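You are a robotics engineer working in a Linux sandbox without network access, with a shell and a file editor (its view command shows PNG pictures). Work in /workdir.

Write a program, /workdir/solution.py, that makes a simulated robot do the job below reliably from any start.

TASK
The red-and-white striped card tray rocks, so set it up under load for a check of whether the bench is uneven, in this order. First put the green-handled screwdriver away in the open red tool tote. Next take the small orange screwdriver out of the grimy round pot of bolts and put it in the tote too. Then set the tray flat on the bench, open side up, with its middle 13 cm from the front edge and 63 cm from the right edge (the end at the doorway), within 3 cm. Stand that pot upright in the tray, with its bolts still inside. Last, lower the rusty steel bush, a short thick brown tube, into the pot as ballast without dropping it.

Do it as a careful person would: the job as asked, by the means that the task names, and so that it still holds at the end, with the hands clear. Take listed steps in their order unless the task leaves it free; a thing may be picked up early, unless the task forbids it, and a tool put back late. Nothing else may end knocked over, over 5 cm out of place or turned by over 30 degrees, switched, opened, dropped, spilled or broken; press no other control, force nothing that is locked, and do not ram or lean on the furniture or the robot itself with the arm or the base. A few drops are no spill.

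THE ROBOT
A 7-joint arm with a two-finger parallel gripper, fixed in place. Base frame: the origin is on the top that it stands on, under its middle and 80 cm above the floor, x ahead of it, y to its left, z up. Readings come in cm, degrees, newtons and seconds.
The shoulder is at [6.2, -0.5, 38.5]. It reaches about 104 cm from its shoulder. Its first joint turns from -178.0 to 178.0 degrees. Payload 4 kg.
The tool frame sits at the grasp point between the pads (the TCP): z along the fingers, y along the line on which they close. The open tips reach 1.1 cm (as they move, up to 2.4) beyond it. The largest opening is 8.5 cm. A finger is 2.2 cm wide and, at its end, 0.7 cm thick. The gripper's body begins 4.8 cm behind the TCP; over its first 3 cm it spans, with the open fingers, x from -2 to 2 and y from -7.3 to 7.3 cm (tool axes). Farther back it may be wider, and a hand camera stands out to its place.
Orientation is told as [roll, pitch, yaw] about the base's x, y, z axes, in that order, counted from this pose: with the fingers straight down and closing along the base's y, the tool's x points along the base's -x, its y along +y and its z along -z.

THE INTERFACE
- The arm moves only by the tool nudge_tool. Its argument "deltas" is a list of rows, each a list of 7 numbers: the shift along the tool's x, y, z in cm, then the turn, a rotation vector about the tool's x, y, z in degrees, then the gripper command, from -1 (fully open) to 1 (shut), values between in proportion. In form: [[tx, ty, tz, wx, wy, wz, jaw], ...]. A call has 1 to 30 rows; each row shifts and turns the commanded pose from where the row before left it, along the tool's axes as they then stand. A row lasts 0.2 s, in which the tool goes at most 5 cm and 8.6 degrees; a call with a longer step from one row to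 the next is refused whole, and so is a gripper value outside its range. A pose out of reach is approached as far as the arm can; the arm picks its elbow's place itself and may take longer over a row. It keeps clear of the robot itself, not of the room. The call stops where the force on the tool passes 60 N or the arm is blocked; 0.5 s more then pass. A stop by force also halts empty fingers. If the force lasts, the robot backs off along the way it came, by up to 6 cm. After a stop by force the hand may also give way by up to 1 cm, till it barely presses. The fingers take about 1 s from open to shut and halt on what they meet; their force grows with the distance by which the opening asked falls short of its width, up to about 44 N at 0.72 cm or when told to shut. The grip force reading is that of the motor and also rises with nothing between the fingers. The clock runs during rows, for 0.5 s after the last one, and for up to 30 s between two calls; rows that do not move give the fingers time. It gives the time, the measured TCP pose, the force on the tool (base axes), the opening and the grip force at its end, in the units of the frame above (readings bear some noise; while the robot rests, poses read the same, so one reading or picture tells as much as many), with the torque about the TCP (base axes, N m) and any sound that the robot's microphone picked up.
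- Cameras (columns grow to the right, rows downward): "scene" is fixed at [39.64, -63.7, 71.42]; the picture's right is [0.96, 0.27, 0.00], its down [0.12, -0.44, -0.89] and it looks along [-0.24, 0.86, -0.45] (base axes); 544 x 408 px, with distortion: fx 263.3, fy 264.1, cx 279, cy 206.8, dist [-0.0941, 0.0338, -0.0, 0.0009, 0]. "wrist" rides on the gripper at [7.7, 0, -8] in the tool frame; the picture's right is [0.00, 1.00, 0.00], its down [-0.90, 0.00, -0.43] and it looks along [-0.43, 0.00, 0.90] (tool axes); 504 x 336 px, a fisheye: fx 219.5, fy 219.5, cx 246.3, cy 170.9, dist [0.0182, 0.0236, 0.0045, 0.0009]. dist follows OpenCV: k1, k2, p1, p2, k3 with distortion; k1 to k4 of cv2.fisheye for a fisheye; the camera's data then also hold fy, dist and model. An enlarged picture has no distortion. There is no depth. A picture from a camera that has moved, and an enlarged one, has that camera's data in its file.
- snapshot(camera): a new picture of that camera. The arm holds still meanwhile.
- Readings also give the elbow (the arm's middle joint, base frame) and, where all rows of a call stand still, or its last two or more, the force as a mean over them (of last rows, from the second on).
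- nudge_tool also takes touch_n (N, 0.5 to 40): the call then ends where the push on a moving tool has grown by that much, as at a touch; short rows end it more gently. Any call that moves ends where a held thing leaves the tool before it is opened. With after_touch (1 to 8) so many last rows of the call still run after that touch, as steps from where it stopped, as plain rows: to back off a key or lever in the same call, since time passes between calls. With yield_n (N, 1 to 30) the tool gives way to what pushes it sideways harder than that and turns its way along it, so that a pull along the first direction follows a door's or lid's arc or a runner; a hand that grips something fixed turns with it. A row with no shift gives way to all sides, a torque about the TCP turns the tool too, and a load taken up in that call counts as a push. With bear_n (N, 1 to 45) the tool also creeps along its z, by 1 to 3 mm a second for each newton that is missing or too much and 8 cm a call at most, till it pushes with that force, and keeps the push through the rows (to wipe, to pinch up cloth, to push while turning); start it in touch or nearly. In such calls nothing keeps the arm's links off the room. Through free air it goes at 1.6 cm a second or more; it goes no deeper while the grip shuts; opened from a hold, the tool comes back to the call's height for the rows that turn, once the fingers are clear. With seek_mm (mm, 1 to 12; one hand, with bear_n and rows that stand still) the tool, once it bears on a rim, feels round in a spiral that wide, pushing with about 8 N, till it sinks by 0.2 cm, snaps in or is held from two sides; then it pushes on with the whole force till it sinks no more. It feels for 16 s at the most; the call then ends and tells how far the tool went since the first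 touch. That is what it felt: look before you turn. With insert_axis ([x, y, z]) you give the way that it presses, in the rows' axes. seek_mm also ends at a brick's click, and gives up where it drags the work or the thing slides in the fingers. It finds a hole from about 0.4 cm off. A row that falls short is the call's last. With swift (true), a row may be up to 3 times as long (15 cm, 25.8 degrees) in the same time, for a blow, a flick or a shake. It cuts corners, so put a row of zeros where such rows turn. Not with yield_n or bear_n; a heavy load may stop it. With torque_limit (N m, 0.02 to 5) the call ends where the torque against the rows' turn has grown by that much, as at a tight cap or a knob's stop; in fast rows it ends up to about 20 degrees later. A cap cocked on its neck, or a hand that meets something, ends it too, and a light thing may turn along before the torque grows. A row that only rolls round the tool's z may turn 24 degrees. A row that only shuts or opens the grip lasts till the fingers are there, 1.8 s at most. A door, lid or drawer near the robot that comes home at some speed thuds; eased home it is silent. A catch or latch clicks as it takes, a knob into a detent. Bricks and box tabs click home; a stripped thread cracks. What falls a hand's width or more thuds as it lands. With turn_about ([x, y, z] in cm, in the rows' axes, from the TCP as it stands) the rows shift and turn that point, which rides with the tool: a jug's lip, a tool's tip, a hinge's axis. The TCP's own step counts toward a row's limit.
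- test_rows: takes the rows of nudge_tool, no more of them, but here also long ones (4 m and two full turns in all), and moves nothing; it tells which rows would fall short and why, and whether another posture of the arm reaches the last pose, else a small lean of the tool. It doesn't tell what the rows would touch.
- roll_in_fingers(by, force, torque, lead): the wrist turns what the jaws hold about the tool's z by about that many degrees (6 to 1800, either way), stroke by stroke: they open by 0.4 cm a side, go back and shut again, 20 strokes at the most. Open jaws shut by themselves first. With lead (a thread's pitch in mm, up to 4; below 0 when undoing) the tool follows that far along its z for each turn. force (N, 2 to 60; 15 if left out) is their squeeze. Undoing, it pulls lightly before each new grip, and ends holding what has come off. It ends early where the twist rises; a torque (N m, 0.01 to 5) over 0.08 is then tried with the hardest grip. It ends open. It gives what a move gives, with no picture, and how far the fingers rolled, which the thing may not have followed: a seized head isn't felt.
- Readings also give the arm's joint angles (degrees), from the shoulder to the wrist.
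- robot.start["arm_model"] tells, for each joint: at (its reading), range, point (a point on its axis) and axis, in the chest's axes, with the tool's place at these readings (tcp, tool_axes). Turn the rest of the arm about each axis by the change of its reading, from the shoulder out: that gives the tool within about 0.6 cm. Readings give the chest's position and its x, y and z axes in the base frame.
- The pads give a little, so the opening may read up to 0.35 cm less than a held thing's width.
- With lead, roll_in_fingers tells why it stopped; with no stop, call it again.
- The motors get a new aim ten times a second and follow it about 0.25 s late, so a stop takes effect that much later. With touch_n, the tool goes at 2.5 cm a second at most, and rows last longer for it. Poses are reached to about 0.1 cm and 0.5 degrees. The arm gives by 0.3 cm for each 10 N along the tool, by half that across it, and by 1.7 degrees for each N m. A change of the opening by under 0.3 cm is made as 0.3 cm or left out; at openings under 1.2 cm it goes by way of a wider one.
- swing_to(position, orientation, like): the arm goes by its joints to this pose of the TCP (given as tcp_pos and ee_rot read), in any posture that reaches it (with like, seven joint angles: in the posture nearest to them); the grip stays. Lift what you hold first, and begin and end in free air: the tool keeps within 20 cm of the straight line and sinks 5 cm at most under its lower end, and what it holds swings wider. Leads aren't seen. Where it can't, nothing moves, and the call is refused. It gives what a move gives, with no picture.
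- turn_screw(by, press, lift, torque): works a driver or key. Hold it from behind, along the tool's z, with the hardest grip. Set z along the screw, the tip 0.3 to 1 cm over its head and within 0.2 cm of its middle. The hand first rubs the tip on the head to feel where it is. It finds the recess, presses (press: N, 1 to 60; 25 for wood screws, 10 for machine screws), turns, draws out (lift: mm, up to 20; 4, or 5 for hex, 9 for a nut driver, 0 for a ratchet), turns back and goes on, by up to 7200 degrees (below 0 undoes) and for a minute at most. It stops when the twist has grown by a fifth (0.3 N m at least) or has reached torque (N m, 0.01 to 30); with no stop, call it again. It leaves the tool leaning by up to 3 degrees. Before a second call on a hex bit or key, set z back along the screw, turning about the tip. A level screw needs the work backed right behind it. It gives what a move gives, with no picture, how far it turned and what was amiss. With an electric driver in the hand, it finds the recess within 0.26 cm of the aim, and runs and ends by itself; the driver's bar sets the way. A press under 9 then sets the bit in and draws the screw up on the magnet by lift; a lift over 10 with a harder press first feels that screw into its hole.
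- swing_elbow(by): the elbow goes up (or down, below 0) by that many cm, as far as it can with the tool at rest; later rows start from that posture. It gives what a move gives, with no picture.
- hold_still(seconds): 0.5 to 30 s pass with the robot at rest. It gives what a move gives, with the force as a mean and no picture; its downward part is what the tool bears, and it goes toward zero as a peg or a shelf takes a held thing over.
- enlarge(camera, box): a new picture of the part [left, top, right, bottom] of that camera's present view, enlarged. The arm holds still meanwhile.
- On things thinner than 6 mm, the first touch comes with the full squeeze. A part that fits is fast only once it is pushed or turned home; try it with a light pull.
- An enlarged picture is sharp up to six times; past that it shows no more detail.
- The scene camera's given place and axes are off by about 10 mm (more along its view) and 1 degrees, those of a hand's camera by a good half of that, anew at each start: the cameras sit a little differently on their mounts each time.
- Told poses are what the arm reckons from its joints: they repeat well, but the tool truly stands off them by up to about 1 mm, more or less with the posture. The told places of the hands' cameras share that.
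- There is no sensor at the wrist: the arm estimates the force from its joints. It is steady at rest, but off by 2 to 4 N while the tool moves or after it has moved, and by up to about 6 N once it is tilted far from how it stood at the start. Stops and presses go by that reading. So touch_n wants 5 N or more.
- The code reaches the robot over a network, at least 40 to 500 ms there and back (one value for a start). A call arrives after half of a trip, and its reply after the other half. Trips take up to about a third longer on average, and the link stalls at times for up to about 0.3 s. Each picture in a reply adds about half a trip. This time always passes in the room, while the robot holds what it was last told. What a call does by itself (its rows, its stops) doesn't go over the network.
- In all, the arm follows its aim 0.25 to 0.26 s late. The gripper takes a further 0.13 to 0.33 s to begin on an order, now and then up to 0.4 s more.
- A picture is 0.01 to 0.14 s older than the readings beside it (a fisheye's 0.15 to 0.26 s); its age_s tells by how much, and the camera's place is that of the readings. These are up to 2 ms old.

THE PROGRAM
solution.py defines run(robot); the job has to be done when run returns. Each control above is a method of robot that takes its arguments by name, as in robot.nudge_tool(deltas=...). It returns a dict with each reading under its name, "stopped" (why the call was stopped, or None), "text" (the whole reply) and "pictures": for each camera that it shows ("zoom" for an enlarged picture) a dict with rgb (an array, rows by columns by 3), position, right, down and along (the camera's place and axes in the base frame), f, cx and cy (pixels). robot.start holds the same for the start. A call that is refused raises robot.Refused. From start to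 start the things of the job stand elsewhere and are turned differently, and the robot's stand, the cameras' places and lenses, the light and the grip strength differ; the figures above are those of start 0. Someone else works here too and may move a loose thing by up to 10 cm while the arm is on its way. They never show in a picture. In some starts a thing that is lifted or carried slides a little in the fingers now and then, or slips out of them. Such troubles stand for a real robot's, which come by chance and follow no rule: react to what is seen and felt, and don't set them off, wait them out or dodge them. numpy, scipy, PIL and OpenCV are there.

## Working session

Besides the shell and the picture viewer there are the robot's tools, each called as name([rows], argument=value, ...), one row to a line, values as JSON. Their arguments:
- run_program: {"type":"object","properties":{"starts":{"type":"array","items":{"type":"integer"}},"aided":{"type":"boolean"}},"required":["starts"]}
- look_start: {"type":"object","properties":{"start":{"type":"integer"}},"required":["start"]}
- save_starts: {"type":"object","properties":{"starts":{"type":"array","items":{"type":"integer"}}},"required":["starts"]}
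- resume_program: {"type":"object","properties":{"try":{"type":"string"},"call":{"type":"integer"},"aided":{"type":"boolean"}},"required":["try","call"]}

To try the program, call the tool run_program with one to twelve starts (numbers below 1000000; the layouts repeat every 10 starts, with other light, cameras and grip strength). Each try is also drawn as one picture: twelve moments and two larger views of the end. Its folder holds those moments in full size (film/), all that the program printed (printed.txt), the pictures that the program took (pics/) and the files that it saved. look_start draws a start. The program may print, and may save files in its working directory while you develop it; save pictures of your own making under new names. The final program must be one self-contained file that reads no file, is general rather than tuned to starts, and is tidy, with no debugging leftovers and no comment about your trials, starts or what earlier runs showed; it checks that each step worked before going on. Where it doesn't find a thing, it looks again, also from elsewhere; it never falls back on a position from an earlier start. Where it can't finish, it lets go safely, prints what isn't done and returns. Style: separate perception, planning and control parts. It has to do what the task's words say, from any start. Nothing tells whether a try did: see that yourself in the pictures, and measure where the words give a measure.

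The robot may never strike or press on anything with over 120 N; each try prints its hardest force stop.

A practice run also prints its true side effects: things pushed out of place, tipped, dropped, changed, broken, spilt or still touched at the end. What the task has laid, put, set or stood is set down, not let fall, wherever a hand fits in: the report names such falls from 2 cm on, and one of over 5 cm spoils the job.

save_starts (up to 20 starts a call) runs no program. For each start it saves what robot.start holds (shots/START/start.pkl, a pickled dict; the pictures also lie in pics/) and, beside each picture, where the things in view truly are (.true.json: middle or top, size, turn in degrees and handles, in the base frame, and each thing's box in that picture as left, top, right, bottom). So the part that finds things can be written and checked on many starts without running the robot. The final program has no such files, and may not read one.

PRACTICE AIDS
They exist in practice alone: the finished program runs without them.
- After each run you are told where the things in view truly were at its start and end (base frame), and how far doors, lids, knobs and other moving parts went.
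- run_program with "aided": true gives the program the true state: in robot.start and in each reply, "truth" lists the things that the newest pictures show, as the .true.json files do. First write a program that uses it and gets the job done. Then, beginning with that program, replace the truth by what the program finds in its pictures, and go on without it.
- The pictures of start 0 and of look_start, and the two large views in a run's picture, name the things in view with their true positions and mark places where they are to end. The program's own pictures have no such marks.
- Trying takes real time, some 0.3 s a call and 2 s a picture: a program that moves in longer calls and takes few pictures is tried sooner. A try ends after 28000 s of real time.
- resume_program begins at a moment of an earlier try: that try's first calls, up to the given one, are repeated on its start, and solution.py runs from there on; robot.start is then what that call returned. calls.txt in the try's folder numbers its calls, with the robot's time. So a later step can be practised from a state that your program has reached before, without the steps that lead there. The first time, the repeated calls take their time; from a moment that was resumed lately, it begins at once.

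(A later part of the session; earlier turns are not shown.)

```bash
cd /workdir; cat $(ls -d runs/* | tail -1)/log.txt | cut -c1-190 | grep -v "conv\[keep" | head -150
```

```text
SURVEY ()
   #1 swing 0  t8.1 p[53.38, -27.45, 44.99] r[-0.3, 24.9, 152.4] F[-1.1, 0.3, -0.2] w8.52/0.0 q 15.0,1.5,5.2  
   #4 swing 0  t11.3 p[59.99, -1.44, 45.04] r[0.0, 25.1, 178.6] F[-0.6, -1.8, 1.1] w8.52/0.0 q 13.9,-0.6,0.3  
   #7 nudge 16  t16.3 p[48.96, -14.25, 33.94] r[-3.0, 25.9, -101.3] F[2.2, 0.4, 2.9] w8.52/0.0 q 34.1,-28.5,107.4  
   #8 swing 0  t17.5 p[48.95, -14.22, 33.99] r[-2.9, 25.8, -101.3] F[1.9, -0.1, 2.0] w8.52/0.0 q 32.1,-17.5,112.5  
   #11 nudge 10  t21.3 p[42.75, -2.72, 38.77] r[-2.7, 6.8, -150.7] F[1.9, -0.6, 1.2] w8.52/0.1 q 7.4,-8.2,40.5  
   #14 nudge 22  t27.5 p[48.92, 14.7, 33.97] r[3.1, 25.7, 101.4] F[0.0, -0.9, -0.3] w8.52/0.0 q 31.3,15.2,-113.4  
   #15 swing 0  t28.4 p[48.92, 14.71, 33.98] r[3.1, 25.6, 101.5] F[0.1, -0.6, -0.4] w8.52/0.1 q 31.3,15.2,-113.4  
   #18 nudge 10  t32.1 p[67.31, 14.95, 34.65] r[-4.1, 40.1, 137.5] F[-0.2, 0.1, -0.6] w8.52/0.0 q 35.9,14.5,-90.4  
   #19 swing 0  t33.0 p[67.3, 14.94, 34.73] r[-4.3, 40.2, 137.4] F[0.0, 0.5, -0.6] w8.52/0.1 q 35.8,14.6,-90.4  
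   #22 nudge 16  t38.1 p[67.59, -14.35, 34.59] r[3.9, 40.4, -137.5] F[2.0, -0.4, 1.7] w8.52/0.1 q 59.8,-78.5,38.3  
   #23 swing 0  t41.4 p[67.65, -14.26, 34.55] r[3.9, 40.3, -137.6] F[0.7, -0.4, 1.7] w8.52/0.1 q 37.9,-21.9,86.4  
 find_tote tool tote v[1, 2, 3, 4, 5, 6] [87.91  1.15  0.    0.12  0.    0.  ] e0.91 c0.78 s1.00 ERR [-0.09  0.15 -0.  ] tyaw 0.0 ttilt 0 1.5s
 find_tray card tray v[2, 3, 4] [ 41.45  -0.5    0.   -89.95   0.     0.  ] e0.79 c0.51 s1.00 ERR [-0.95  0.1  -0.05] tyaw 90.0 ttilt 0 1.1s
 find_pot pot of bolts v[2, 3, 4] [59.   -4.93  0.    0.    0.    0.  ] e0.85 c0.97 s1.00 ERR [-0.    0.07  0.  ] tyaw 0.0 ttilt 0 1.8s
 find_standing_bush steel bush v[2, 3, 4] [60.99  5.61  3.3   0.    0.    0.  ] e0.90 c0.65 s1.00 ERR [-0.01  0.11  0.  ] tyaw 165.0 ttilt 0 2.3s
 find_screwdriver green screwdriver v[2, 3, 4] [42.38  4.28  1.89 91.54 92.32  0.  ] e0.83 c1.00 s1.00 ERR [-0.16  0.32 -0.83] tyaw 90.0 ttilt 4 0.7s
 find_screwdriver orange screwdriver v[2, 3, 4] [ 57.63  -3.06   4.52 -48.57 127.25   0.  ] e0.58 c0.75 s1.00 ERR [-0.1   0.39 -0.16] tyaw 15.0 ttilt 58 0.7s
PUT_AWAY (green screwdriver)
LOCATE (green screwdriver)
   #26 nudge 12  t55.5 p[45.65, 3.34, 20.16] r[-16.3, 0.5, -123.6] F[0.9, -0.2, 2.1] w8.52/0.0 q 36.9,-10.4,58.8  
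   #29 nudge 12  t59.6 p[39.97, 3.13, 20.26] r[12.4, 5.8, -66.6] F[2.7, -1.1, 1.7] w8.52/0.1 q 23.8,-32.7,107.4  
   #30 swing 0  t61.0 p[39.99, 3.14, 20.27] r[12.3, 5.8, -66.6] F[1.6, -0.9, 1.5] w8.52/0.0 q 21.7,-21.0,122.9  
 find_screwdriver green screwdriver v[7, 8] [42.4   4.23  2.17 90.38 85.2   0.  ] e0.84 c1.00 s1.00 ERR [-0.03  0.26  0.13] tyaw 90.0 ttilt 4 0.7s
 find_pot pot of bolts v[7, 8] [53.42 -4.05  0.    0.    0.    0.  ] e0.25 c0.94 s0.85 ERR [-5.58  0.95  0.  ] tyaw 0.0 ttilt 0 0.1s
 find_standing_bush steel bush v[7, 8] [66.51  4.47  3.3   0.    0.    0.  ] e0.09 c0.83 s0.24 ERR [ 5.51 -1.03  0.  ] tyaw 165.0 ttilt 0 0.1s
 find_lying_bush steel bush v[7, 8] [67.09  5.38  2.1  72.37 90.    0.  ] e0.34 c0.77 s0.59 ERR [ 6.09 -0.12 -1.2 ] tyaw 165.0 ttilt 0 0.3s
 grasp (green screwdriver) -> (Grasp([42.41  3.51  3.14] z[-0.   0.6 -0.8] x[ 0.01 -0.8  -0.6 ] c0.0), None) 0.1s
PICK_UP (green screwdriver, Grasp([42.41  3.51  3.14] z[-0.   0.6 -0.8] x[ 0.01 -0.8  -0.6 ] c0.0), 3.00)
   #33 nudge 30  t70.1 p[41.8, -0.67, 12.87] r[-26.1, -13.7, 143.3] F[1.5, 0.3, 1.9] w8.52/0.2 q 41.2,1.6,35.4  
   #34 nudge 10  t72.7 p[42.42, -1.89, 10.33] r[-0.5, -37.1, 90.6] F[0.6, 1.0, 2.8] w8.52/0.0 q 51.2,13.8,-11.2  
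   #35 swing 0  t73.6 p[42.44, -1.89, 10.34] r[-0.6, -37.0, 90.6] F[0.7, 1.2, 2.7] w8.52/0.0 q 51.2,13.8,-11.2  
   #36 nudge 2  t75.3 p[42.45, -1.89, 10.33] r[-0.2, -37.2, 90.4] F[0.7, 0.4, 2.5] w4.44/0.1 q 51.4,13.9,-11.7  
  conv[glance] green screwdriver True [42.35  4.31  2.17 90.38 85.2   0.  ] e0.52 c1.00 s1.00 ERR [-0.08  0.34  0.13] tyaw 90.0 ttilt 4
 glance (green screwdriver) -> (0.09, [42.35  4.31  2.17 90.38 85.2   0.  ]) 0.1s
   #39 nudge 4  t77.9 p[42.38, 0.87, 6.68] r[0.2, -36.9, 90.2] F[1.5, -1.0, 3.6] w4.44/0.0 q 55.7,10.7,-8.3  
   #40 nudge 9 10 t80.3 p[42.53, 3.42, 3.23] r[-0.3, -36.6, 90.5] F[1.8, -1.2, 4.2] w4.44/0.0 q 60.3,7.0,-3.6  
   #41 nudge 2  t82.4 p[42.53, 3.42, 3.23] r[-0.3, -36.6, 90.5] F[2.0, -1.5, 4.0] w2.4/39.7 q 60.3,7.0,-3.6  
   #42 nudge 6  t84.2 p[42.38, 3.51, 6.1] r[0.2, -36.9, 90.2] F[2.0, 0.5, 0.3] w2.4/39.6 q 56.2,9.3,-7.0  
 find_in_hand green screwdriver v[10] [42.32  4.28  5.49 89.02 81.4   0.  ] e0.40 c0.69 s0.73 ERR [0.01 0.17 0.9 ] tyaw 90.0 ttilt 4 0.4s
 in_hand (green screwdriver) -> F([-0.25  0.06  0.95] z[-0.88 -0.02  0.47]) 0.4s
 tote_path (green screwdriver) -> (0.62, 0.74, (F([83.04 -7.31 27.5 ] z[ 0.42 -0.09 -0.9 ]), F([83.04 -7.31 17.5 ] z[ 0.42 -0.09 -0.9 ]), F([81.42 -6.41 14.57] z[ 0.41  0.04 -0.91]), F([79.4
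 carry (green screwdriver) -> (F([42.4   3.5   7.44] z[-0.01  0.6  -0.8 ]), F([43.13  3.31  7.41] z[ 0.01  0.59 -0.81]), F([43.13  3.31 24.51] z[ 0.01  0.59 -0.81]), F([62.72 -1.91 24.14] z[
   #45 nudge 1  t92.5 p[42.34, 3.52, 7.5] r[0.2, -36.8, 90.2] F[2.3, 0.4, 0.5] w2.4/40.0 q 54.2,9.9,-8.6  
   #46 nudge 1  t93.2 p[43.19, 3.29, 7.39] r[0.0, -36.1, 89.3] F[1.5, 0.9, 1.5] w2.4/40.1 q 54.1,10.0,-9.8  
   #47 nudge 12  t96.2 p[43.08, 3.26, 24.49] r[0.0, -36.6, 89.1] F[1.5, 0.4, -0.6] w2.4/40.0 q 30.8,17.0,-32.9  
   #48 swing 0  t97.1 p[43.06, 3.27, 24.47] r[0.0, -36.6, 89.1] F[1.4, 0.4, -0.7] w2.4/40.1 q 30.9,16.9,-32.8  
   #49 nudge 14  t100.4 p[62.82, -1.86, 24.14] r[-6.6, -25.6, 61.5] F[1.7, -2.1, 0.6] w2.4/39.6 q 37.7,24.3,-67.6  
   #50 swing 0  t101.6 p[62.82, -1.88, 24.13] r[-6.6, -25.7, 61.5] F[2.4, -2.1, 0.2] w2.4/40.1 q 36.7,15.4,-71.5  
   #51 nudge 15  t105.2 p[82.99, -7.38, 25.12] r[-17.7, -18.4, 32.5] F[0.4, -1.6, -1.2] w2.4/39.1 q 58.0,39.7,-127.1  
   #52 swing 0  t106.6 p[82.96, -7.38, 25.19] r[-17.7, -18.4, 32.5] F[0.6, -1.4, -0.3] w2.4/40.2 q 55.6,24.6,-134.8  
   #53 nudge 2  t107.6 p[83.04, -7.29, 27.52] r[-17.7, -18.5, 32.9] F[0.7, -1.1, -0.9] w2.4/40.1 q 54.5,25.0,-134.8  
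  conv[glance] tool tote True [87.97  1.28  0.    0.41  0.    0.  ] e0.88 c0.71 s0.61 ERR [-0.03  0.28  0.  ] tyaw 0.0 ttilt 0
 glance (tool tote) -> (0.14, [87.97  1.28  0.    0.41  0.    0.  ]) 0.1s
 find_in_hand green screwdriver v[12] [ 82.62  -8.6   25.84  11.25 123.38   0.  ] e0.56 c1.00 s0.96 ERR [-1.22 -2.21 -2.16] tyaw 23.0 ttilt 22 0.4s
 in_hand (green screwdriver) -> F([ 1.51 -0.47  1.39] z[-0.56 -0.06  0.82]) 0.5s
   #58 nudge 30 12 t116.9 p[81.02, -5.84, 14.04] r[-12.7, -24.8, 42.1] F[1.8, -1.8, 0.1] w2.4/39.8 q 59.4,4.4,-111.7  
   #59 nudge 25 12 t122.6 p[82.22, -3.65, 5.39] r[-17.7, -21.1, 70.8] F[0.9, 0.0, 0.4] w2.4/39.1 q 71.5,-6.5,-85.6  
   #60 nudge 17 6 t126.5 p[83.0, -3.65, 3.41] r[-17.5, -19.2, 72.7] F[2.4, -1.8, 4.3] w2.4/39.8 q 74.8,-4.9,-85.7  
RELEASE (1.00, (F([82.92 -3.63  3.72] z[ 0.37  0.19 -0.91]), F([79.42 -4.08 12.24] z[ 0.52  0.35 -0.78]), F([81.42 -6.41 14.57] z[ 0.41  0.04 -0.91]), F([83.04 -7.31 17.5 ] z[ 0.42 -0.09 -0.
   #61 nudge 2  t127.9 p[82.94, -3.68, 3.32] r[-17.3, -18.3, 73.1] F[2.7, -0.1, 3.0] w3.4/0.1 q 74.9,-4.0,-86.1  
   #62 nudge 30 15 t134.5 p[80.97, -5.85, 13.97] r[-12.5, -24.6, 41.8] F[0.7, -1.1, 1.9] w3.4/0.1 q 59.5,6.1,-110.8  
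   #63 nudge 30 15 t141.0 p[83.08, -7.22, 27.39] r[-17.6, -18.6, 32.5] F[1.0, -0.2, -0.6] w3.4/0.0 q 54.7,26.1,-134.8  
   #64 nudge 2  t143.2 p[83.09, -7.18, 27.44] r[-17.7, -18.6, 32.5] F[0.8, -0.3, -0.6] w8.52/0.0 q 54.6,26.0,-134.8  
PUT_AWAY (green screwdriver)
LOCATE (green screwdriver)
   #65 nudge 12  t146.2 p[74.62, 0.48, 24.73] r[-22.0, 9.2, 83.9] F[1.3, -2.1, 1.0] w8.52/0.1 q 46.4,19.2,-98.2  
   #66 swing 0  t147.1 p[74.63, 0.46, 24.69] r[-21.9, 9.1, 83.8] F[1.2, -1.8, 1.0] w8.52/0.0 q 46.5,19.1,-98.2  
   #69 nudge 6  t150.0 p[74.91, -8.98, 25.05] r[-19.9, -12.1, 87.8] F[1.6, -0.9, 0.6] w8.52/0.0 q 48.3,-1.9,-70.2  
 find_screwdriver green screwdriver v[13, 14] [ 82.35  -3.52   3.92  62.79 101.62   0.  ] e0.46 c0.83 s1.00 ERR [-0.61 -0.07  1.32] tyaw 67.0 ttilt 30 0.8s
 find_tray card tray v[13, 14] None 0.2s
 find_pot pot of bolts v[13, 14] [71.71 -4.23  0.    0.    0.    0.  ] e0.10 c1.00 s1.00 ERR [12.71  0.77  0.  ] tyaw 0.0 ttilt 0 0.1s
 find_standing_bush steel bush v[13, 14] [70.35  7.61  3.3   0.    0.    0.  ] e0.08 c0.39 s0.76 ERR [9.35 2.11 0.  ] tyaw 165.0 ttilt 0 0.1s
 find_lying_bush steel bush v[13, 14] [ 67.69   9.43   2.1  -72.23  90.     0.  ] e0.13 c0.48 s1.00 ERR [ 6.69  3.93 -1.2 ] tyaw 165.0 ttilt 0 0.2s
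PUT_AWAY (orange screwdriver)
LOCATE (orange screwdriver)
   #72 nudge 12  t155.7 p[60.94, 6.68, 21.0] r[18.5, 20.7, 107.2] F[-1.0, 1.0, 0.3] w8.52/0.0 q 57.7,15.0,-91.8  
   #73 swing 0  t156.5 p[60.94, 6.67, 21.03] r[18.4, 20.6, 107.2] F[-0.9, 0.9, 0.1] w8.52/0.0 q 57.6,14.9,-91.7  
   #76 nudge 8  t159.9 p[51.91, -1.51, 23.06] r[-16.6, 0.7, 96.2] F[1.1, 0.6, 0.8] w8.52/0.1 q 24.0,-0.8,-76.5  
 find_screwdriver orange screwdriver v[15, 16] [ 57.69  -3.2    4.64 -50.98 122.61   0.  ] e0.63 c0.92 s1.00 ERR [-0.03  0.1   0.14] tyaw 15.0 ttilt 58 0.7s
 grasp (orange screwdriver) -> (Grasp([57.7  -3.21  5.89] z[-0.01  0.01 -1.  ] x[-0.63  0.78  0.01] c0.0), None) 0.2s
PICK_UP (orange screwdriver, Grasp([57.7  -3.21  5.89] z[-0.01  0.01 -1.  ] x[-0.63  0.78  0.01] c0.0), 3.00)
   #79 nudge 30  t168.6 p[55.98, -2.74, 17.32] r[6.2, 1.4, -115.2] F[-1.6, 0.2, 0.1] w8.52/0.0 q 43.6,-34.7,35.3  
   #80 nudge 12  t171.5 p[57.78, -3.28, 14.82] r[0.1, 0.8, -50.7] F[0.0, -1.3, 1.1] w8.52/0.1 q 57.3,-50.7,96.4  
   #81 swing 0  t174.3 p[57.76, -3.29, 14.83] r[0.1, 0.7, -50.7] F[-0.5, -0.6, 0.6] w8.52/0.0 q 45.3,2.4,136.0  
   #82 nudge 2  t176.0 p[57.76, -3.29, 14.83] r[0.1, 0.7, -50.7] F[-0.6, -0.5, 0.8] w3.32/0.0 q 45.3,2.4,135.9  
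  conv[glance] orange screwdriver True [ 57.69  -3.3    4.64 -50.98 122.61   0.  ] e0.57 c0.76 s1.00 ERR [-0.03  0.    0.14] tyaw 15.0 ttilt 58
 glance (orange screwdriver) -> (0.10, [ 57.69  -3.3    4.64 -50.98 122.61   0.  ]) 0.1s
   #85 nudge 4  t178.6 p[57.73, -3.24, 10.39] r[-0.5, 0.6, -51.2] F[0.1, -0.5, 1.7] w3.32/0.1 q 49.9,2.2,134.9  
   #86 nudge 10 10 t181.2 p[57.66, -3.23, 5.86] r[0.2, 0.3, -51.2] F[0.0, -0.5, 0.3] w3.32/0.0 q 54.5,1.3,134.9  
   #87 nudge 2  t182.9 p[57.67, -3.23, 5.87] r[0.2, 0.4, -50.7] F[0.0, -0.5, 0.5] w1.56/40.2 q 54.5,1.2,135.2  
   #88 nudge 7  t184.9 p[57.78, -3.21, 8.91] r[0.1, 0.8, -51.2] F[0.8, -0.2, -0.6] w1.56/40.2 q 51.4,1.9,135.7  
 find_in_hand orange screwdriver v[18] [ 57.92  -3.54   7.9  -50.45 124.91   0.  ] e0.61 c0.76 s0.77 ERR [ 0.08 -0.18  0.31] tyaw 15.0 ttilt 58 0.3s
 in_hand (orange screwdriver) -> F([-0.36 -0.09  1.01] z[-0.83  0.01  0.56]) 0.4s
 tote_path (orange screwdriver) -> (0.32, 0.83, (F([76.88  9.57 27.35] z[ 0.49  0.12 -0.87]), F([76.88  9.57 17.35] z[ 0.49  0.12 -0.87]), F([75.09  8.02 14.26] z[ 0.39 -0.09 -0.92]), F([74.
 carry (orange screwdriver) -> (F([57.76 -3.21 16.12] z[-0.01  0.01 -1.  ]), F([61.13 -0.95 15.73] z[ 0.08  0.02 -1.  ]), F([61.13 -0.95 26.53] z[ 0.08  0.02 -1.  ]), F([69.    4.31 25.38] z
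   #91 nudge 5  t191.2 p[57.71, -3.23, 16.21] r[0.1, 0.8, -51.2] F[0.9, 0.1, -0.4] w1.56/39.7 q 44.0,1.4,134.6  
   #92 nudge 3  t192.4 p[61.12, -0.94, 15.71] r[4.2, -2.5, -48.3] F[-1.1, -0.8, 0.2] w1.56/39.9 q 45.0,1.6,136.1  
   #93 nudge 8  t194.6 p[61.15, -1.02, 26.54] r[4.3, -2.4, -48.3] F[-0.1, 0.0, -0.2] w1.56/39.8 q 36.3,0.7,134.7  
   #94 nudge 7  t196.5 p[69.02, 4.39, 25.41] r[14.3, -10.9, -42.6] F[0.8, -0.1, 0.4] w1.56/39.9 q 39.5,-1.3,137.7  
   #95 nudge 7  t198.5 p[76.88, 9.46, 23.79] r[23.5, -19.3, -38.6] F[0.2, -1.0, 1.9] w1.56/39.6 q 45.7,-5.3,140.8  
   #96 nudge 3  t199.6 p[76.89, 9.64, 27.42] r[23.0, -19.4, -38.5] F[1.8, -1.2, -0.5] w1.56/39.4 q 43.1,-3.6,141.0  
  conv[glance] tool tote True [88.06  1.11  0.   -0.17  0.    0.  ] e0.84 c0.61 s0.67 ERR [0.06 0.11 0.  ] tyaw 0.0 ttilt 0
 glance (tool tote) -> (0.16, [88.06  1.11  0.   -0.17  0.    0.  ]) 0.1s
 find_in_hand orange screwdriver v[20] [ 77.63   9.41  26.72 -24.04 102.34   0.  ] e0.44 c0.00 s0.77 ERR [ 0.05 -0.13  0.36] tyaw 46.0 ttilt 80 0.4s
 in_hand (orange screwdriver) -> None 0.4s
   #101 nudge 30 12 t208.9 p[75.0, 7.99, 14.37] r[6.6, -23.3, -33.5] F[0.1, 0.5, 1.2] w1.56/39.5 q 54.5,12.7,132.7  
   #102 nudge 30 12 t215.6 p[76.24, 6.19, 8.74] r[0.2, -27.6, -68.3] F[0.8, -1.1, -0.3] w1.56/39.5 q 74.4,32.1,95.5  
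   #103 nudge 7 12 t217.6 p[77.27, 5.26, 5.67] r[0.8, -23.1, -71.3] F[0.3, -1.8, 0.0] w1.56/39.6 q 77.8,29.3,95.8  
   #104 nudge 22 6 t222.8 p[78.11, 4.53, 2.99] r[0.0, -19.7, -73.1] F[-0.5, -1.4, 0.8] w1.56/39.6 q 82.6,27.2,95.6 stopped in row 22: the force on the tool changed by as much as was asked; t
      TEXT time: 222.8 | tcp_pos: [78.11, 4.53, 2.99] | ee_rot: [0.0, -19.7, -73.1] | force: [-0.5, -1.4, 0.8] | moment: [-0.02, -0.24, 0.04] | gripper_width: 1.56 | gripper_force: 39.6 | jo
RELEASE (1.00, (F([78.09  4.56  3.21] z[ 0.11 -0.32 -0.94]), F([74.07  8.13 14.98] z[ 0.26 -0.53 -0.81]), F([75.09  8.02 14.26] z[ 0.39 -0.09 -0.92]), F([76.88  9.57 17.35] z[ 0.49  0.12 -0.
   #105 nudge 2  t224.2 p[78.1, 4.53, 2.98] r[0.0, -19.7, -73.1] F[-0.4, -1.5, -0.3] w2.6/0.1 q 82.6,27.2,95.6  
   #106 nudge 30 15 t230.7 p[74.24, 8.07, 14.84] r[0.1, -33.4, -57.3] F[1.6, 0.0, 0.5] w2.6/0.0 q 64.7,33.6,99.4  
   #107 nudge 30 15 t237.3 p[76.88, 9.51, 21.47] r[23.4, -19.7, -38.6] F[1.1, -0.9, 0.8] w2.6/0.0 q 47.5,-5.2,140.2  
   #108 nudge 12 15 t240.2 p[76.95, 9.57, 27.4] r[23.3, -19.7, -38.5] F[1.1, -1.1, -0.2] w2.6/0.0 q 43.1,-4.9,140.2  
   #109 nudge 2  t242.2 p[76.94, 9.57, 27.38] r[23.3, -19.7, -38.5] F[1.1, -1.3, -0.4] w8.48/0.0 q 43.1,-4.9,140.2  
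PUT_AWAY (orange screwdriver)
LOCATE (orange screwdriver)
   #110 nudge 12  t245.2 p[68.37, -1.55, 24.71] r[22.5, 12.8, -92.6] F[1.1, -0.3, 2.7] w8.48/0.0 q 37.9,-1.2,111.8  
   #113 nudge 6  t248.3 p[69.65, 7.9, 25.5] r[19.6, -12.1, -88.1] F[-0.1, -1.2, 0.6] w8.48/0.0 q 42.4,23.3,82.6  
   #114 swing 0  t249.5 p[69.65, 7.85, 25.5] r[19.7, -12.0, -88.1] F[-0.1, -1.1, 0.5] w8.48/0.0 q 41.7,16.2,77.3  
 find_screwdriver orange screwdriver v[21, 22] [ 77.92   4.59   1.38 -63.47 116.52   0.  ] e0.54 c0.91 s1.00 ERR [ 0.06  1.01 -0.69] tyaw 19.0 ttilt 88 1.4s
 find_tray card tray v[21, 22] None 0.2s
 find_standing_bush steel bush v[21, 22] [61.77 -5.36  3.3   0.    0.    0.  ] e0.35 c0.64 s0.78 ERR [  0.77 -10.86   0.  ] tyaw 165.0 ttilt 0 0.1s
 find_lying_bush steel bush v[21, 22] [60.51 -4.9   2.1   0.73 90.    0.  ] e0.34 c0.79 s0.87 ERR [ -0.49 -10.4   -1.2 ] tyaw 165.0 ttilt 0 0.2s
SET_TRAY ()
LOCATE (card tray)
   #117 nudge 10  t255.2 p[46.43, -6.23, 17.9] r[-19.6, 7.2, -105.2] F[-0.8, 1.3, 0.9] w8.48/0.1 q 43.3,5.8,98.5  
   #120 nudge 6  t258.2 p[37.36, -6.08, 18.13] r[6.5, 13.8, -107.9] F[0.9, 0.3, 0.9] w8.48/0.0 q 23.9,-10.6,124.8  
 find_tray card tray v[23, 24] [42.47 -0.55  0.   89.97  0.    0.  ] e0.79 c0.45 s1.00 ERR [ 0.07  0.05 -0.05] tyaw 90.0 ttilt 0 0.9s
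 find_standing_bush steel bush v[23, 24] [57.16 -6.91  3.3   0.    0.    0.  ] e0.38 c0.51 s0.60 ERR [ -3.84 -12.41   0.  ] tyaw 165.0 ttilt 0 0.1s
 find_lying_bush steel bush v[23, 24] [ 58.32  -3.51   2.1  -45.06  90.     0.  ] e0.28 c0.62 s1.00 ERR [-2.68 -9.01 -1.2 ] tyaw 165.0 ttilt 0 0.3s
 tray_goal ([47.01  1.13  0.  ]) -> ([46.73  1.41  0.   90.    0.    0.  ], ()) 0.1s
 grasp (card tray) -> (Grasp([47.8   1.94  3.02] z[ 0.  0. -1.] x[-0. -1.  0.] c1.2), F([52.06  3.91  3.02] z[ 0.  0. -1.])) 0.2s
PICK_UP (card tray, Grasp([47.8   1.94  3.02] z[ 0.  0. -1.] x[-0. -1.  0.] c1.2), 1.50)
   #123 nudge 30  t267.5 p[47.54, 1.74, 12.23] r[-0.4, 0.3, 93.5] F[0.0, -2.9, 0.5] w8.48/0.0 q 49.7,52.3,-36.7  
   #124 nudge 2  t268.5 p[47.8, 1.93, 12.09] r[0.1, 0.1, 90.0] F[-0.2, -1.8, 0.5] w8.48/0.1 q 50.6,52.8,-40.6  
   #125 swing 0  t270.6 p[47.83, 1.91, 12.07] r[0.0, 0.0, 90.0] F[0.0, -1.6, -0.1] w8.48/0.0 q 40.7,18.0,-70.7  
   #126 nudge 2  t272.6 p[47.82, 1.92, 12.07] r[0.0, 0.0, 90.0] F[0.0, -1.5, -0.3] w2.36/0.1 q 40.7,18.0,-70.7  
  conv[glance] card tray True [42.47 -0.46  0.   90.13  0.    0.  ] e0.84 c0.47 s0.93 ERR [ 0.07  0.14 -0.05] tyaw 90.0 ttilt 0
 glance (card tray) -> (0.09, [42.47 -0.46  0.   90.13  0.    0.  ]) 0.1s
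   #129 nudge 4  t275.2 p[47.82, 1.93, 7.53] r[0.0, 0.0, 90.0] F[-0.9, -1.2, 3.3] w2.36/0.1 q 46.5,14.4,-68.2  
   #130 nudge 10 10 t277.7 p[47.75, 1.95, 3.01] r[0.0, 0.1, 90.0] F[-1.0, -0.7, 1.9] w2.36/0.0 q 52.5,10.6,-66.2  
   #131 nudge 2  t279.3 p[47.82, 2.05, 3.0] r[0.0, 0.0, 90.0] F[-1.2, -1.1, 2.0] w0.27/34.9 q 52.5,10.6,-66.3  
   #132 nudge 4  t280.6 p[47.81, 1.88, 4.55] r[0.0, 0.1, 90.0] F[-1.5, -0.8, -0.1] w0.27/34.5 q 50.4,11.9,-66.6  
 find_in_hand card tray v[26] [42.57 -0.66  1.49 90.   -0.1  -0.1 ] e0.84 c0.43 s0.67 ERR [ 0.07  0.04 -0.06] tyaw 90.0 ttilt 0 0.3s
 in_hand (card tray) -> F([2.53 5.24 3.06] z[ 0.  0. -1.]) 0.3s
 carry (card tray) -> (F([47.81  1.87  4.53] z[ 0.  0. -1.]), F([49.51  2.69  4.53] z[ 0.  0. -1.]), F([52.06  3.91  4.53] z[ 0.  0. -1.])) 0.0s
   #135 nudge 2  t283.1 p[49.49, 2.71, 4.57] r[0.0, 0.1, 90.0] F[-1.3, -0.3, 0.7] w0.27/34.9 q 51.4,13.3,-68.3  
```

```bash
cd /workdir; cat runs/008_start1/log.txt | cut -c1-190 | grep -v "conv\[keep" | sed -n '150,235p' | grep -v swing
```

```text
   #135 nudge 2  t283.1 p[49.49, 2.71, 4.57] r[0.0, 0.1, 90.0] F[-1.3, -0.3, 0.7] w0.27/34.9 q 51.4,13.3,-68.3  
   #137 nudge 2  t284.9 p[52.03, 3.94, 4.55] r[0.0, 0.1, 90.0] F[-0.8, -1.4, 1.8] w0.27/35.1 q 53.0,15.1,-70.7  
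 find_in_hand card tray v[27] [46.8   1.35  1.54 90.   -0.15 -0.05] e0.84 c0.35 s0.67 ERR [ 0.    0.05 -0.01] tyaw 90.0 ttilt 0 0.2s
 in_hand (card tray) -> F([2.59 5.23 3.05] z[ 0.  0. -1.]) 0.3s
SET_DOWN ([46.73  1.41  0.  ])
   #141 nudge 1  t287.9 p[52.03, 3.94, 4.58] r[0.0, 0.0, 90.0] F[-0.7, -1.1, 2.0] w0.27/35.6 q 52.9,15.1,-70.7  
   #142 nudge 2 12 t288.8 p[51.92, 3.99, 3.76] r[0.0, 0.0, 90.0] F[0.3, -0.9, 2.5] w0.27/34.9 q 53.9,14.5,-70.4  
   #143 nudge 7 6 t291.2 p[52.01, 3.97, 2.99] r[0.0, 0.0, 90.0] F[-0.5, -0.1, 2.9] w0.27/34.5 q 54.9,14.1,-70.1 stopped in row 7: the force on the tool changed by as much as was asked; the c
      TEXT time: 291.2 | tcp_pos: [52.01, 3.97, 2.99] | ee_rot: [0.0, 0.0, 90.0] | force: [-0.5, -0.1, 2.9] | moment: [-0.07, 0.06, 0.1] | gripper_width: 0.27 | gripper_force: 34.5 | joint a
 lower (F([51.96  4.    3.04] z[-0. -0. -1.])) -> -0.05 0.0s
RELEASE (1.50, (F([52.01  3.97  9.99] z[ 0.  0. -1.])))
   #144 nudge 2  t292.5 p[51.93, 4.04, 3.02] r[0.0, 0.0, 90.0] F[0.1, -0.5, 2.0] w1.8/0.1 q 54.8,14.1,-70.1  
   #145 nudge 14 15 t295.9 p[52.15, 4.03, 10.03] r[0.0, 0.0, 90.0] F[-0.3, -0.4, -0.2] w1.8/0.1 q 46.5,18.9,-72.8  
   #146 nudge 2  t298.1 p[52.1, 4.07, 9.98] r[0.2, 0.4, 90.0] F[0.4, -0.8, 0.6] w8.52/0.0 q 46.7,19.3,-73.3  
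SET_TRAY ()
LOCATE (card tray)
   #147 nudge 6  t299.9 p[51.89, 7.04, 17.76] r[19.3, 7.2, 105.4] F[0.8, 0.0, 0.0] w8.52/0.0 q 50.4,25.2,-78.3  
   #151 nudge 6  t304.1 p[41.67, 6.72, 17.91] r[-6.4, 15.5, 117.7] F[1.7, 0.5, -0.3] w8.52/0.0 q 27.6,27.4,-88.6  
 find_tray card tray v[28, 29] [46.71  1.44  0.   90.03  0.    0.  ] e0.80 c0.40 s1.00 ERR [ 0.01  0.04 -0.05] tyaw 90.0 ttilt 0 1.0s
STAND_POT ()
LOCATE (pot of bolts)
   #155 nudge 6  t309.6 p[52.85, 0.48, 17.57] r[-12.9, 15.2, 105.5] F[-0.2, 0.4, 1.4] w8.52/0.0 q 32.9,10.8,-104.9  
   #158 nudge 10  t313.4 p[60.39, -2.08, 19.12] r[9.5, -5.6, 151.5] F[-0.8, 0.6, 0.7] w8.52/0.0 q 52.2,-20.2,-42.2  
 find_pot pot of bolts v[30, 31] [58.93 -4.89  0.    0.    0.    0.  ] e0.86 c1.00 s1.00 ERR [-0.07  0.11  0.  ] tyaw 0.0 ttilt 0 0.4s
 find_standing_bush steel bush v[30, 31] [60.9   5.61  3.3   0.    0.    0.  ] e0.77 c0.49 s1.00 ERR [-0.1   0.11  0.  ] tyaw 165.0 ttilt 0 0.1s
 find_lying_bush steel bush v[30, 31] [ 55.57  10.24   2.1  -35.79  90.     0.  ] e0.27 c0.79 s0.55 ERR [-5.43  4.74 -1.2 ] tyaw 165.0 ttilt 0 0.5s
 grasp (pot of bolts) -> (Grasp([62.5  -8.47  6.02] z[ 0.  0. -1.] x[-0.71 -0.71  0.  ] c0.0), F([51.58  0.13  6.22] z[ 0.  0. -1.])) 1.2s
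PICK_UP (pot of bolts, Grasp([62.5  -8.47  6.02] z[ 0.  0. -1.] x[-0.71 -0.71  0.  ] c0.0), 1.50)
   #162 nudge 27  t323.9 p[62.51, -8.5, 14.94] r[0.1, -0.1, 45.1] F[1.0, -0.8, 1.6] w8.52/0.0 q 50.4,8.2,-120.3  
   #163 nudge 2  t325.7 p[62.5, -8.43, 14.94] r[0.0, -0.1, 45.1] F[0.9, -1.5, 1.0] w2.36/0.2 q 50.4,8.2,-120.3  
  conv[glance] pot of bolts True [58.98 -4.87  0.    0.    0.    0.  ] e0.81 c1.00 s0.90 ERR [-0.02  0.13  0.  ] tyaw 0.0 ttilt 0
 glance (pot of bolts) -> (0.05, [58.98 -4.87  0.    0.    0.    0.  ]) 0.1s
   #166 nudge 4  t328.3 p[62.53, -8.46, 10.5] r[0.1, -0.1, 45.1] F[-0.1, -0.2, 1.9] w2.36/0.1 q 54.4,8.1,-119.6  
   #167 nudge 9 10 t330.6 p[62.53, -8.45, 5.99] r[0.1, -0.1, 45.1] F[0.8, 0.1, 2.1] w2.36/0.0 q 58.9,7.8,-118.9  
   #168 nudge 2  t332.2 p[62.47, -8.41, 6.16] r[0.8, -0.1, 45.2] F[0.3, 0.2, 4.4] w0.27/34.5 q 59.0,7.6,-118.6  
   #169 nudge 3  t333.3 p[62.52, -8.51, 7.42] r[-0.9, -0.1, 45.1] F[0.6, 0.6, -1.1] w0.27/34.5 q 57.1,8.5,-119.3  
 find_in_hand pot of bolts v[33] [59.31 -5.01  0.94  0.13 -3.05 -1.57] e0.80 c1.00 s0.54 ERR [-0.17  0.38 -0.17] tyaw 0.0 ttilt 4 0.2s
 in_hand (pot of bolts) -> F([-0.2   4.85  6.41] z[ 0.02  0.04 -1.  ]) 0.3s
 carry (pot of bolts) -> (F([62.51 -8.5   8.6 ] z[ 0.01 -0.01 -1.  ]), F([62.51 -8.5   8.6 ] z[ 0.01 -0.01 -1.  ]), F([62.51 -8.5  10.4 ] z[ 0.01 -0.01 -1.  ]), F([57.05 -4.18 10.32] z[ 0.01
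   #172 nudge 1  t335.5 p[62.53, -8.5, 8.59] r[-0.9, -0.1, 45.1] F[0.3, 0.2, -0.2] w0.27/34.9 q 55.9,8.7,-119.3  
   #173 nudge 1  t336.3 p[62.53, -8.51, 8.61] r[-0.9, -0.1, 45.1] F[0.1, 0.5, 0.0] w0.27/34.5 q 55.9,8.8,-119.3  
   #174 nudge 2  t337.2 p[62.47, -8.47, 10.37] r[-0.9, -0.1, 45.1] F[0.0, 0.4, -0.7] w0.27/34.3 q 54.1,9.1,-119.3  
   #175 nudge 5  t338.8 p[57.1, -4.19, 10.37] r[-0.4, -0.1, 59.7] F[0.9, -1.3, -0.5] w0.27/34.8 q 48.9,4.3,-111.3  
   #176 nudge 5  t340.4 p[51.64, 0.16, 10.2] r[0.0, 0.2, 75.1] F[1.3, -0.9, -0.4] w0.27/34.8 q 44.9,1.1,-103.9  
 find_in_hand pot of bolts v[34] [46.96  1.57  3.84 30.1  -1.73 -1.15] e0.77 c0.97 s0.54 ERR [-0.26  0.28 -0.16] tyaw 30.0 ttilt 3 0.2s
 in_hand (pot of bolts) -> F([-0.18  4.89  6.36] z[ 0.01  0.04 -1.  ]) 0.2s
  conv[glance] card tray True [46.76  1.46  0.   89.97  0.    0.  ] e0.85 c0.39 s0.42 ERR [ 0.06  0.06 -0.05] tyaw 90.0 ttilt 0
 glance (card tray) -> (0.05, [46.76  1.46  0.   89.97  0.    0.  ]) 0.1s
SET_DOWN ([46.71  1.44  0.2 ], 2.60)
   #181 nudge 1  t343.7 p[51.61, -0.03, 10.24] r[1.9, 0.7, 75.1] F[0.4, 0.3, -0.8] w0.27/34.8 q 45.6,1.3,-103.8  
   #182 nudge 3 12 t344.9 p[51.57, 0.0, 8.96] r[2.0, 0.6, 75.0] F[0.8, 0.0, 0.5] w0.27/35.0 q 47.2,1.2,-103.5  
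   #183 nudge 20 6 t348.0 p[51.62, 0.02, 7.7] r[2.1, 0.6, 75.0] F[-0.4, -0.6, 0.9] w0.27/34.1 q 48.8,1.3,-103.3 stopped in row 13: the force on the tool changed by as much as was asked; the 
      TEXT time: 348.0 | tcp_pos: [51.62, 0.02, 7.7] | ee_rot: [2.1, 0.6, 75.0] | force: [-0.4, -0.6, 0.9] | moment: [-0.01, 0.06, 0.09] | gripper_width: 0.27 | gripper_force: 34.1 | joint a
 lower (F([51.61  0.01  6.38] z[-0.04 -0.   -1.  ])) -> 1.32 0.0s
RELEASE (1.50, (F([51.89  0.02 14.69] z[-0.04 -0.   -1.  ])))
   #184 nudge 2  t349.3 p[51.62, 0.02, 7.69] r[2.1, 0.6, 75.0] F[0.0, -1.2, 0.4] w1.8/0.1 q 48.8,1.3,-103.3  
   #185 nudge 15 15 t352.9 p[51.89, -0.0, 14.75] r[2.0, 0.6, 75.0] F[0.8, -0.5, -0.1] w1.8/0.0 q 40.8,2.2,-103.0  
   #186 nudge 2  t354.9 p[51.87, 0.02, 14.69] r[2.0, 0.6, 75.0] F[1.3, -0.4, 1.0] w8.52/0.0 q 40.8,2.2,-103.0  
STAND_POT ()
LOCATE (pot of bolts)
   #187 nudge 8  t357.1 p[51.86, 7.18, 19.32] r[19.5, 7.1, 105.2] F[0.1, -0.5, 0.1] w8.52/0.0 q 47.7,-0.4,-93.2  
   #190 nudge 6  t360.1 p[41.5, 6.72, 19.52] r[-5.9, 15.6, 118.1] F[1.4, -1.6, 2.0] w8.52/0.0 q 23.6,1.8,-116.9  
 find_pot pot of bolts v[36, 37] [46.68  1.13  0.    0.    0.    0.  ] e0.56 c0.90 s1.00 ERR [-0.52  0.03 -1.  ] tyaw 31.0 ttilt 8 0.4s
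 find_tray card tray v[36, 37] [47.24  1.5   0.   90.43  0.    0.  ] e0.69 c0.26 s1.00 ERR [ 0.04  0.1  -0.05] tyaw 90.0 ttilt 0 0.6s
 find_standing_bush steel bush v[36, 37] [54.88 -5.83  3.3   0.    0.    0.  ] e0.22 c0.86 s1.00 ERR [ -6.12 -11.33   0.  ] tyaw 165.0 ttilt 0 0.1s
 find_lying_bush steel bush v[36, 37] [ 55.92  -6.21   2.1  -11.79  90.     0.  ] e0.35 c0.81 s0.97 ERR [ -5.08 -11.71  -1.2 ] tyaw 165.0 ttilt 0 0.4s
LOWER_BUSH ()
LOCATE (steel bush)
   #193 nudge 6  t364.8 p[53.98, 10.93, 20.59] r[-12.3, 18.7, 115.6] F[-0.1, -1.5, 0.2] w8.52/0.0 q 31.9,3.6,-115.5  
   #196 nudge 8  t368.2 p[64.3, 10.63, 21.67] r[16.9, 1.0, 123.7] F[-0.8, -0.3, 1.4] w8.52/0.1 q 61.6,-9.0,-74.1  
 find_standing_bush steel bush v[38, 39] [60.93  5.6   3.3   0.    0.    0.  ] e0.84 c0.61 s1.00 ERR [-0.07  0.1   0.  ] tyaw 165.0 ttilt 0 0.3s
 find_pot pot of bolts v[38, 39] [47.71  1.04  0.    0.    0.    0.  ] e0.37 c1.00 s0.65 ERR [ 0.51 -0.06 -1.  ] tyaw 31.0 ttilt 8 0.2s
 grasp (steel bush) -> (Grasp([60.93  5.6   6.04] z[ 0.  0. -1.] x[0.87 0.5  0.  ] c0.0), F([46.68  1.13  6.64] z[ 0.  0. -1.])) 0.5s
PICK_UP (steel bush, Grasp([60.93  5.6   6.04] z[ 0.  0. -1.] x[0.87 0.5  0.  ] c0.0), 1.50)
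   #199 nudge 18  t374.5 p[60.97, 5.51, 15.08] r[-0.1, 0.2, -150.2] F[0.4, 1.1, 1.3] w8.52/0.1 q 52.8,-31.4,1.7  
   #201 nudge 2  t377.2 p[60.94, 5.62, 15.06] r[0.0, 0.1, -150.2] F[0.7, 0.3, 0.7] w6.44/0.1 q 50.4,-20.5,9.1  
  conv[glance] steel bush True [60.93  5.49  3.3   0.    0.    0.  ] e0.83 c0.66 s1.00 ERR [-0.07 -0.01  0.  ] tyaw 165.0 ttilt 0
 glance (steel bush) -> (0.11, [60.93  5.49  3.3   0.    0.    0.  ]) 0.1s
   #204 nudge 4  t379.8 p[60.98, 5.56, 10.53] r[-0.1, -0.1, -149.7] F[0.2, -0.3, 1.5] w6.44/0.0 q 54.6,-19.0,8.8  
   #205 nudge 9 10 t382.1 p[60.89, 5.67, 5.99] r[-0.1, -0.2, -150.2] F[0.5, 0.4, 2.1] w6.44/0.1 q 59.0,-17.2,7.4  
```

```bash
cd /workdir; python3 dev/lib.py 008 5 11 12 13 14 18 19 20 21 22 26 27 32 33 34 35 36 37 40 41 42 43 44 45 46 47
```

```text
(no output)
```

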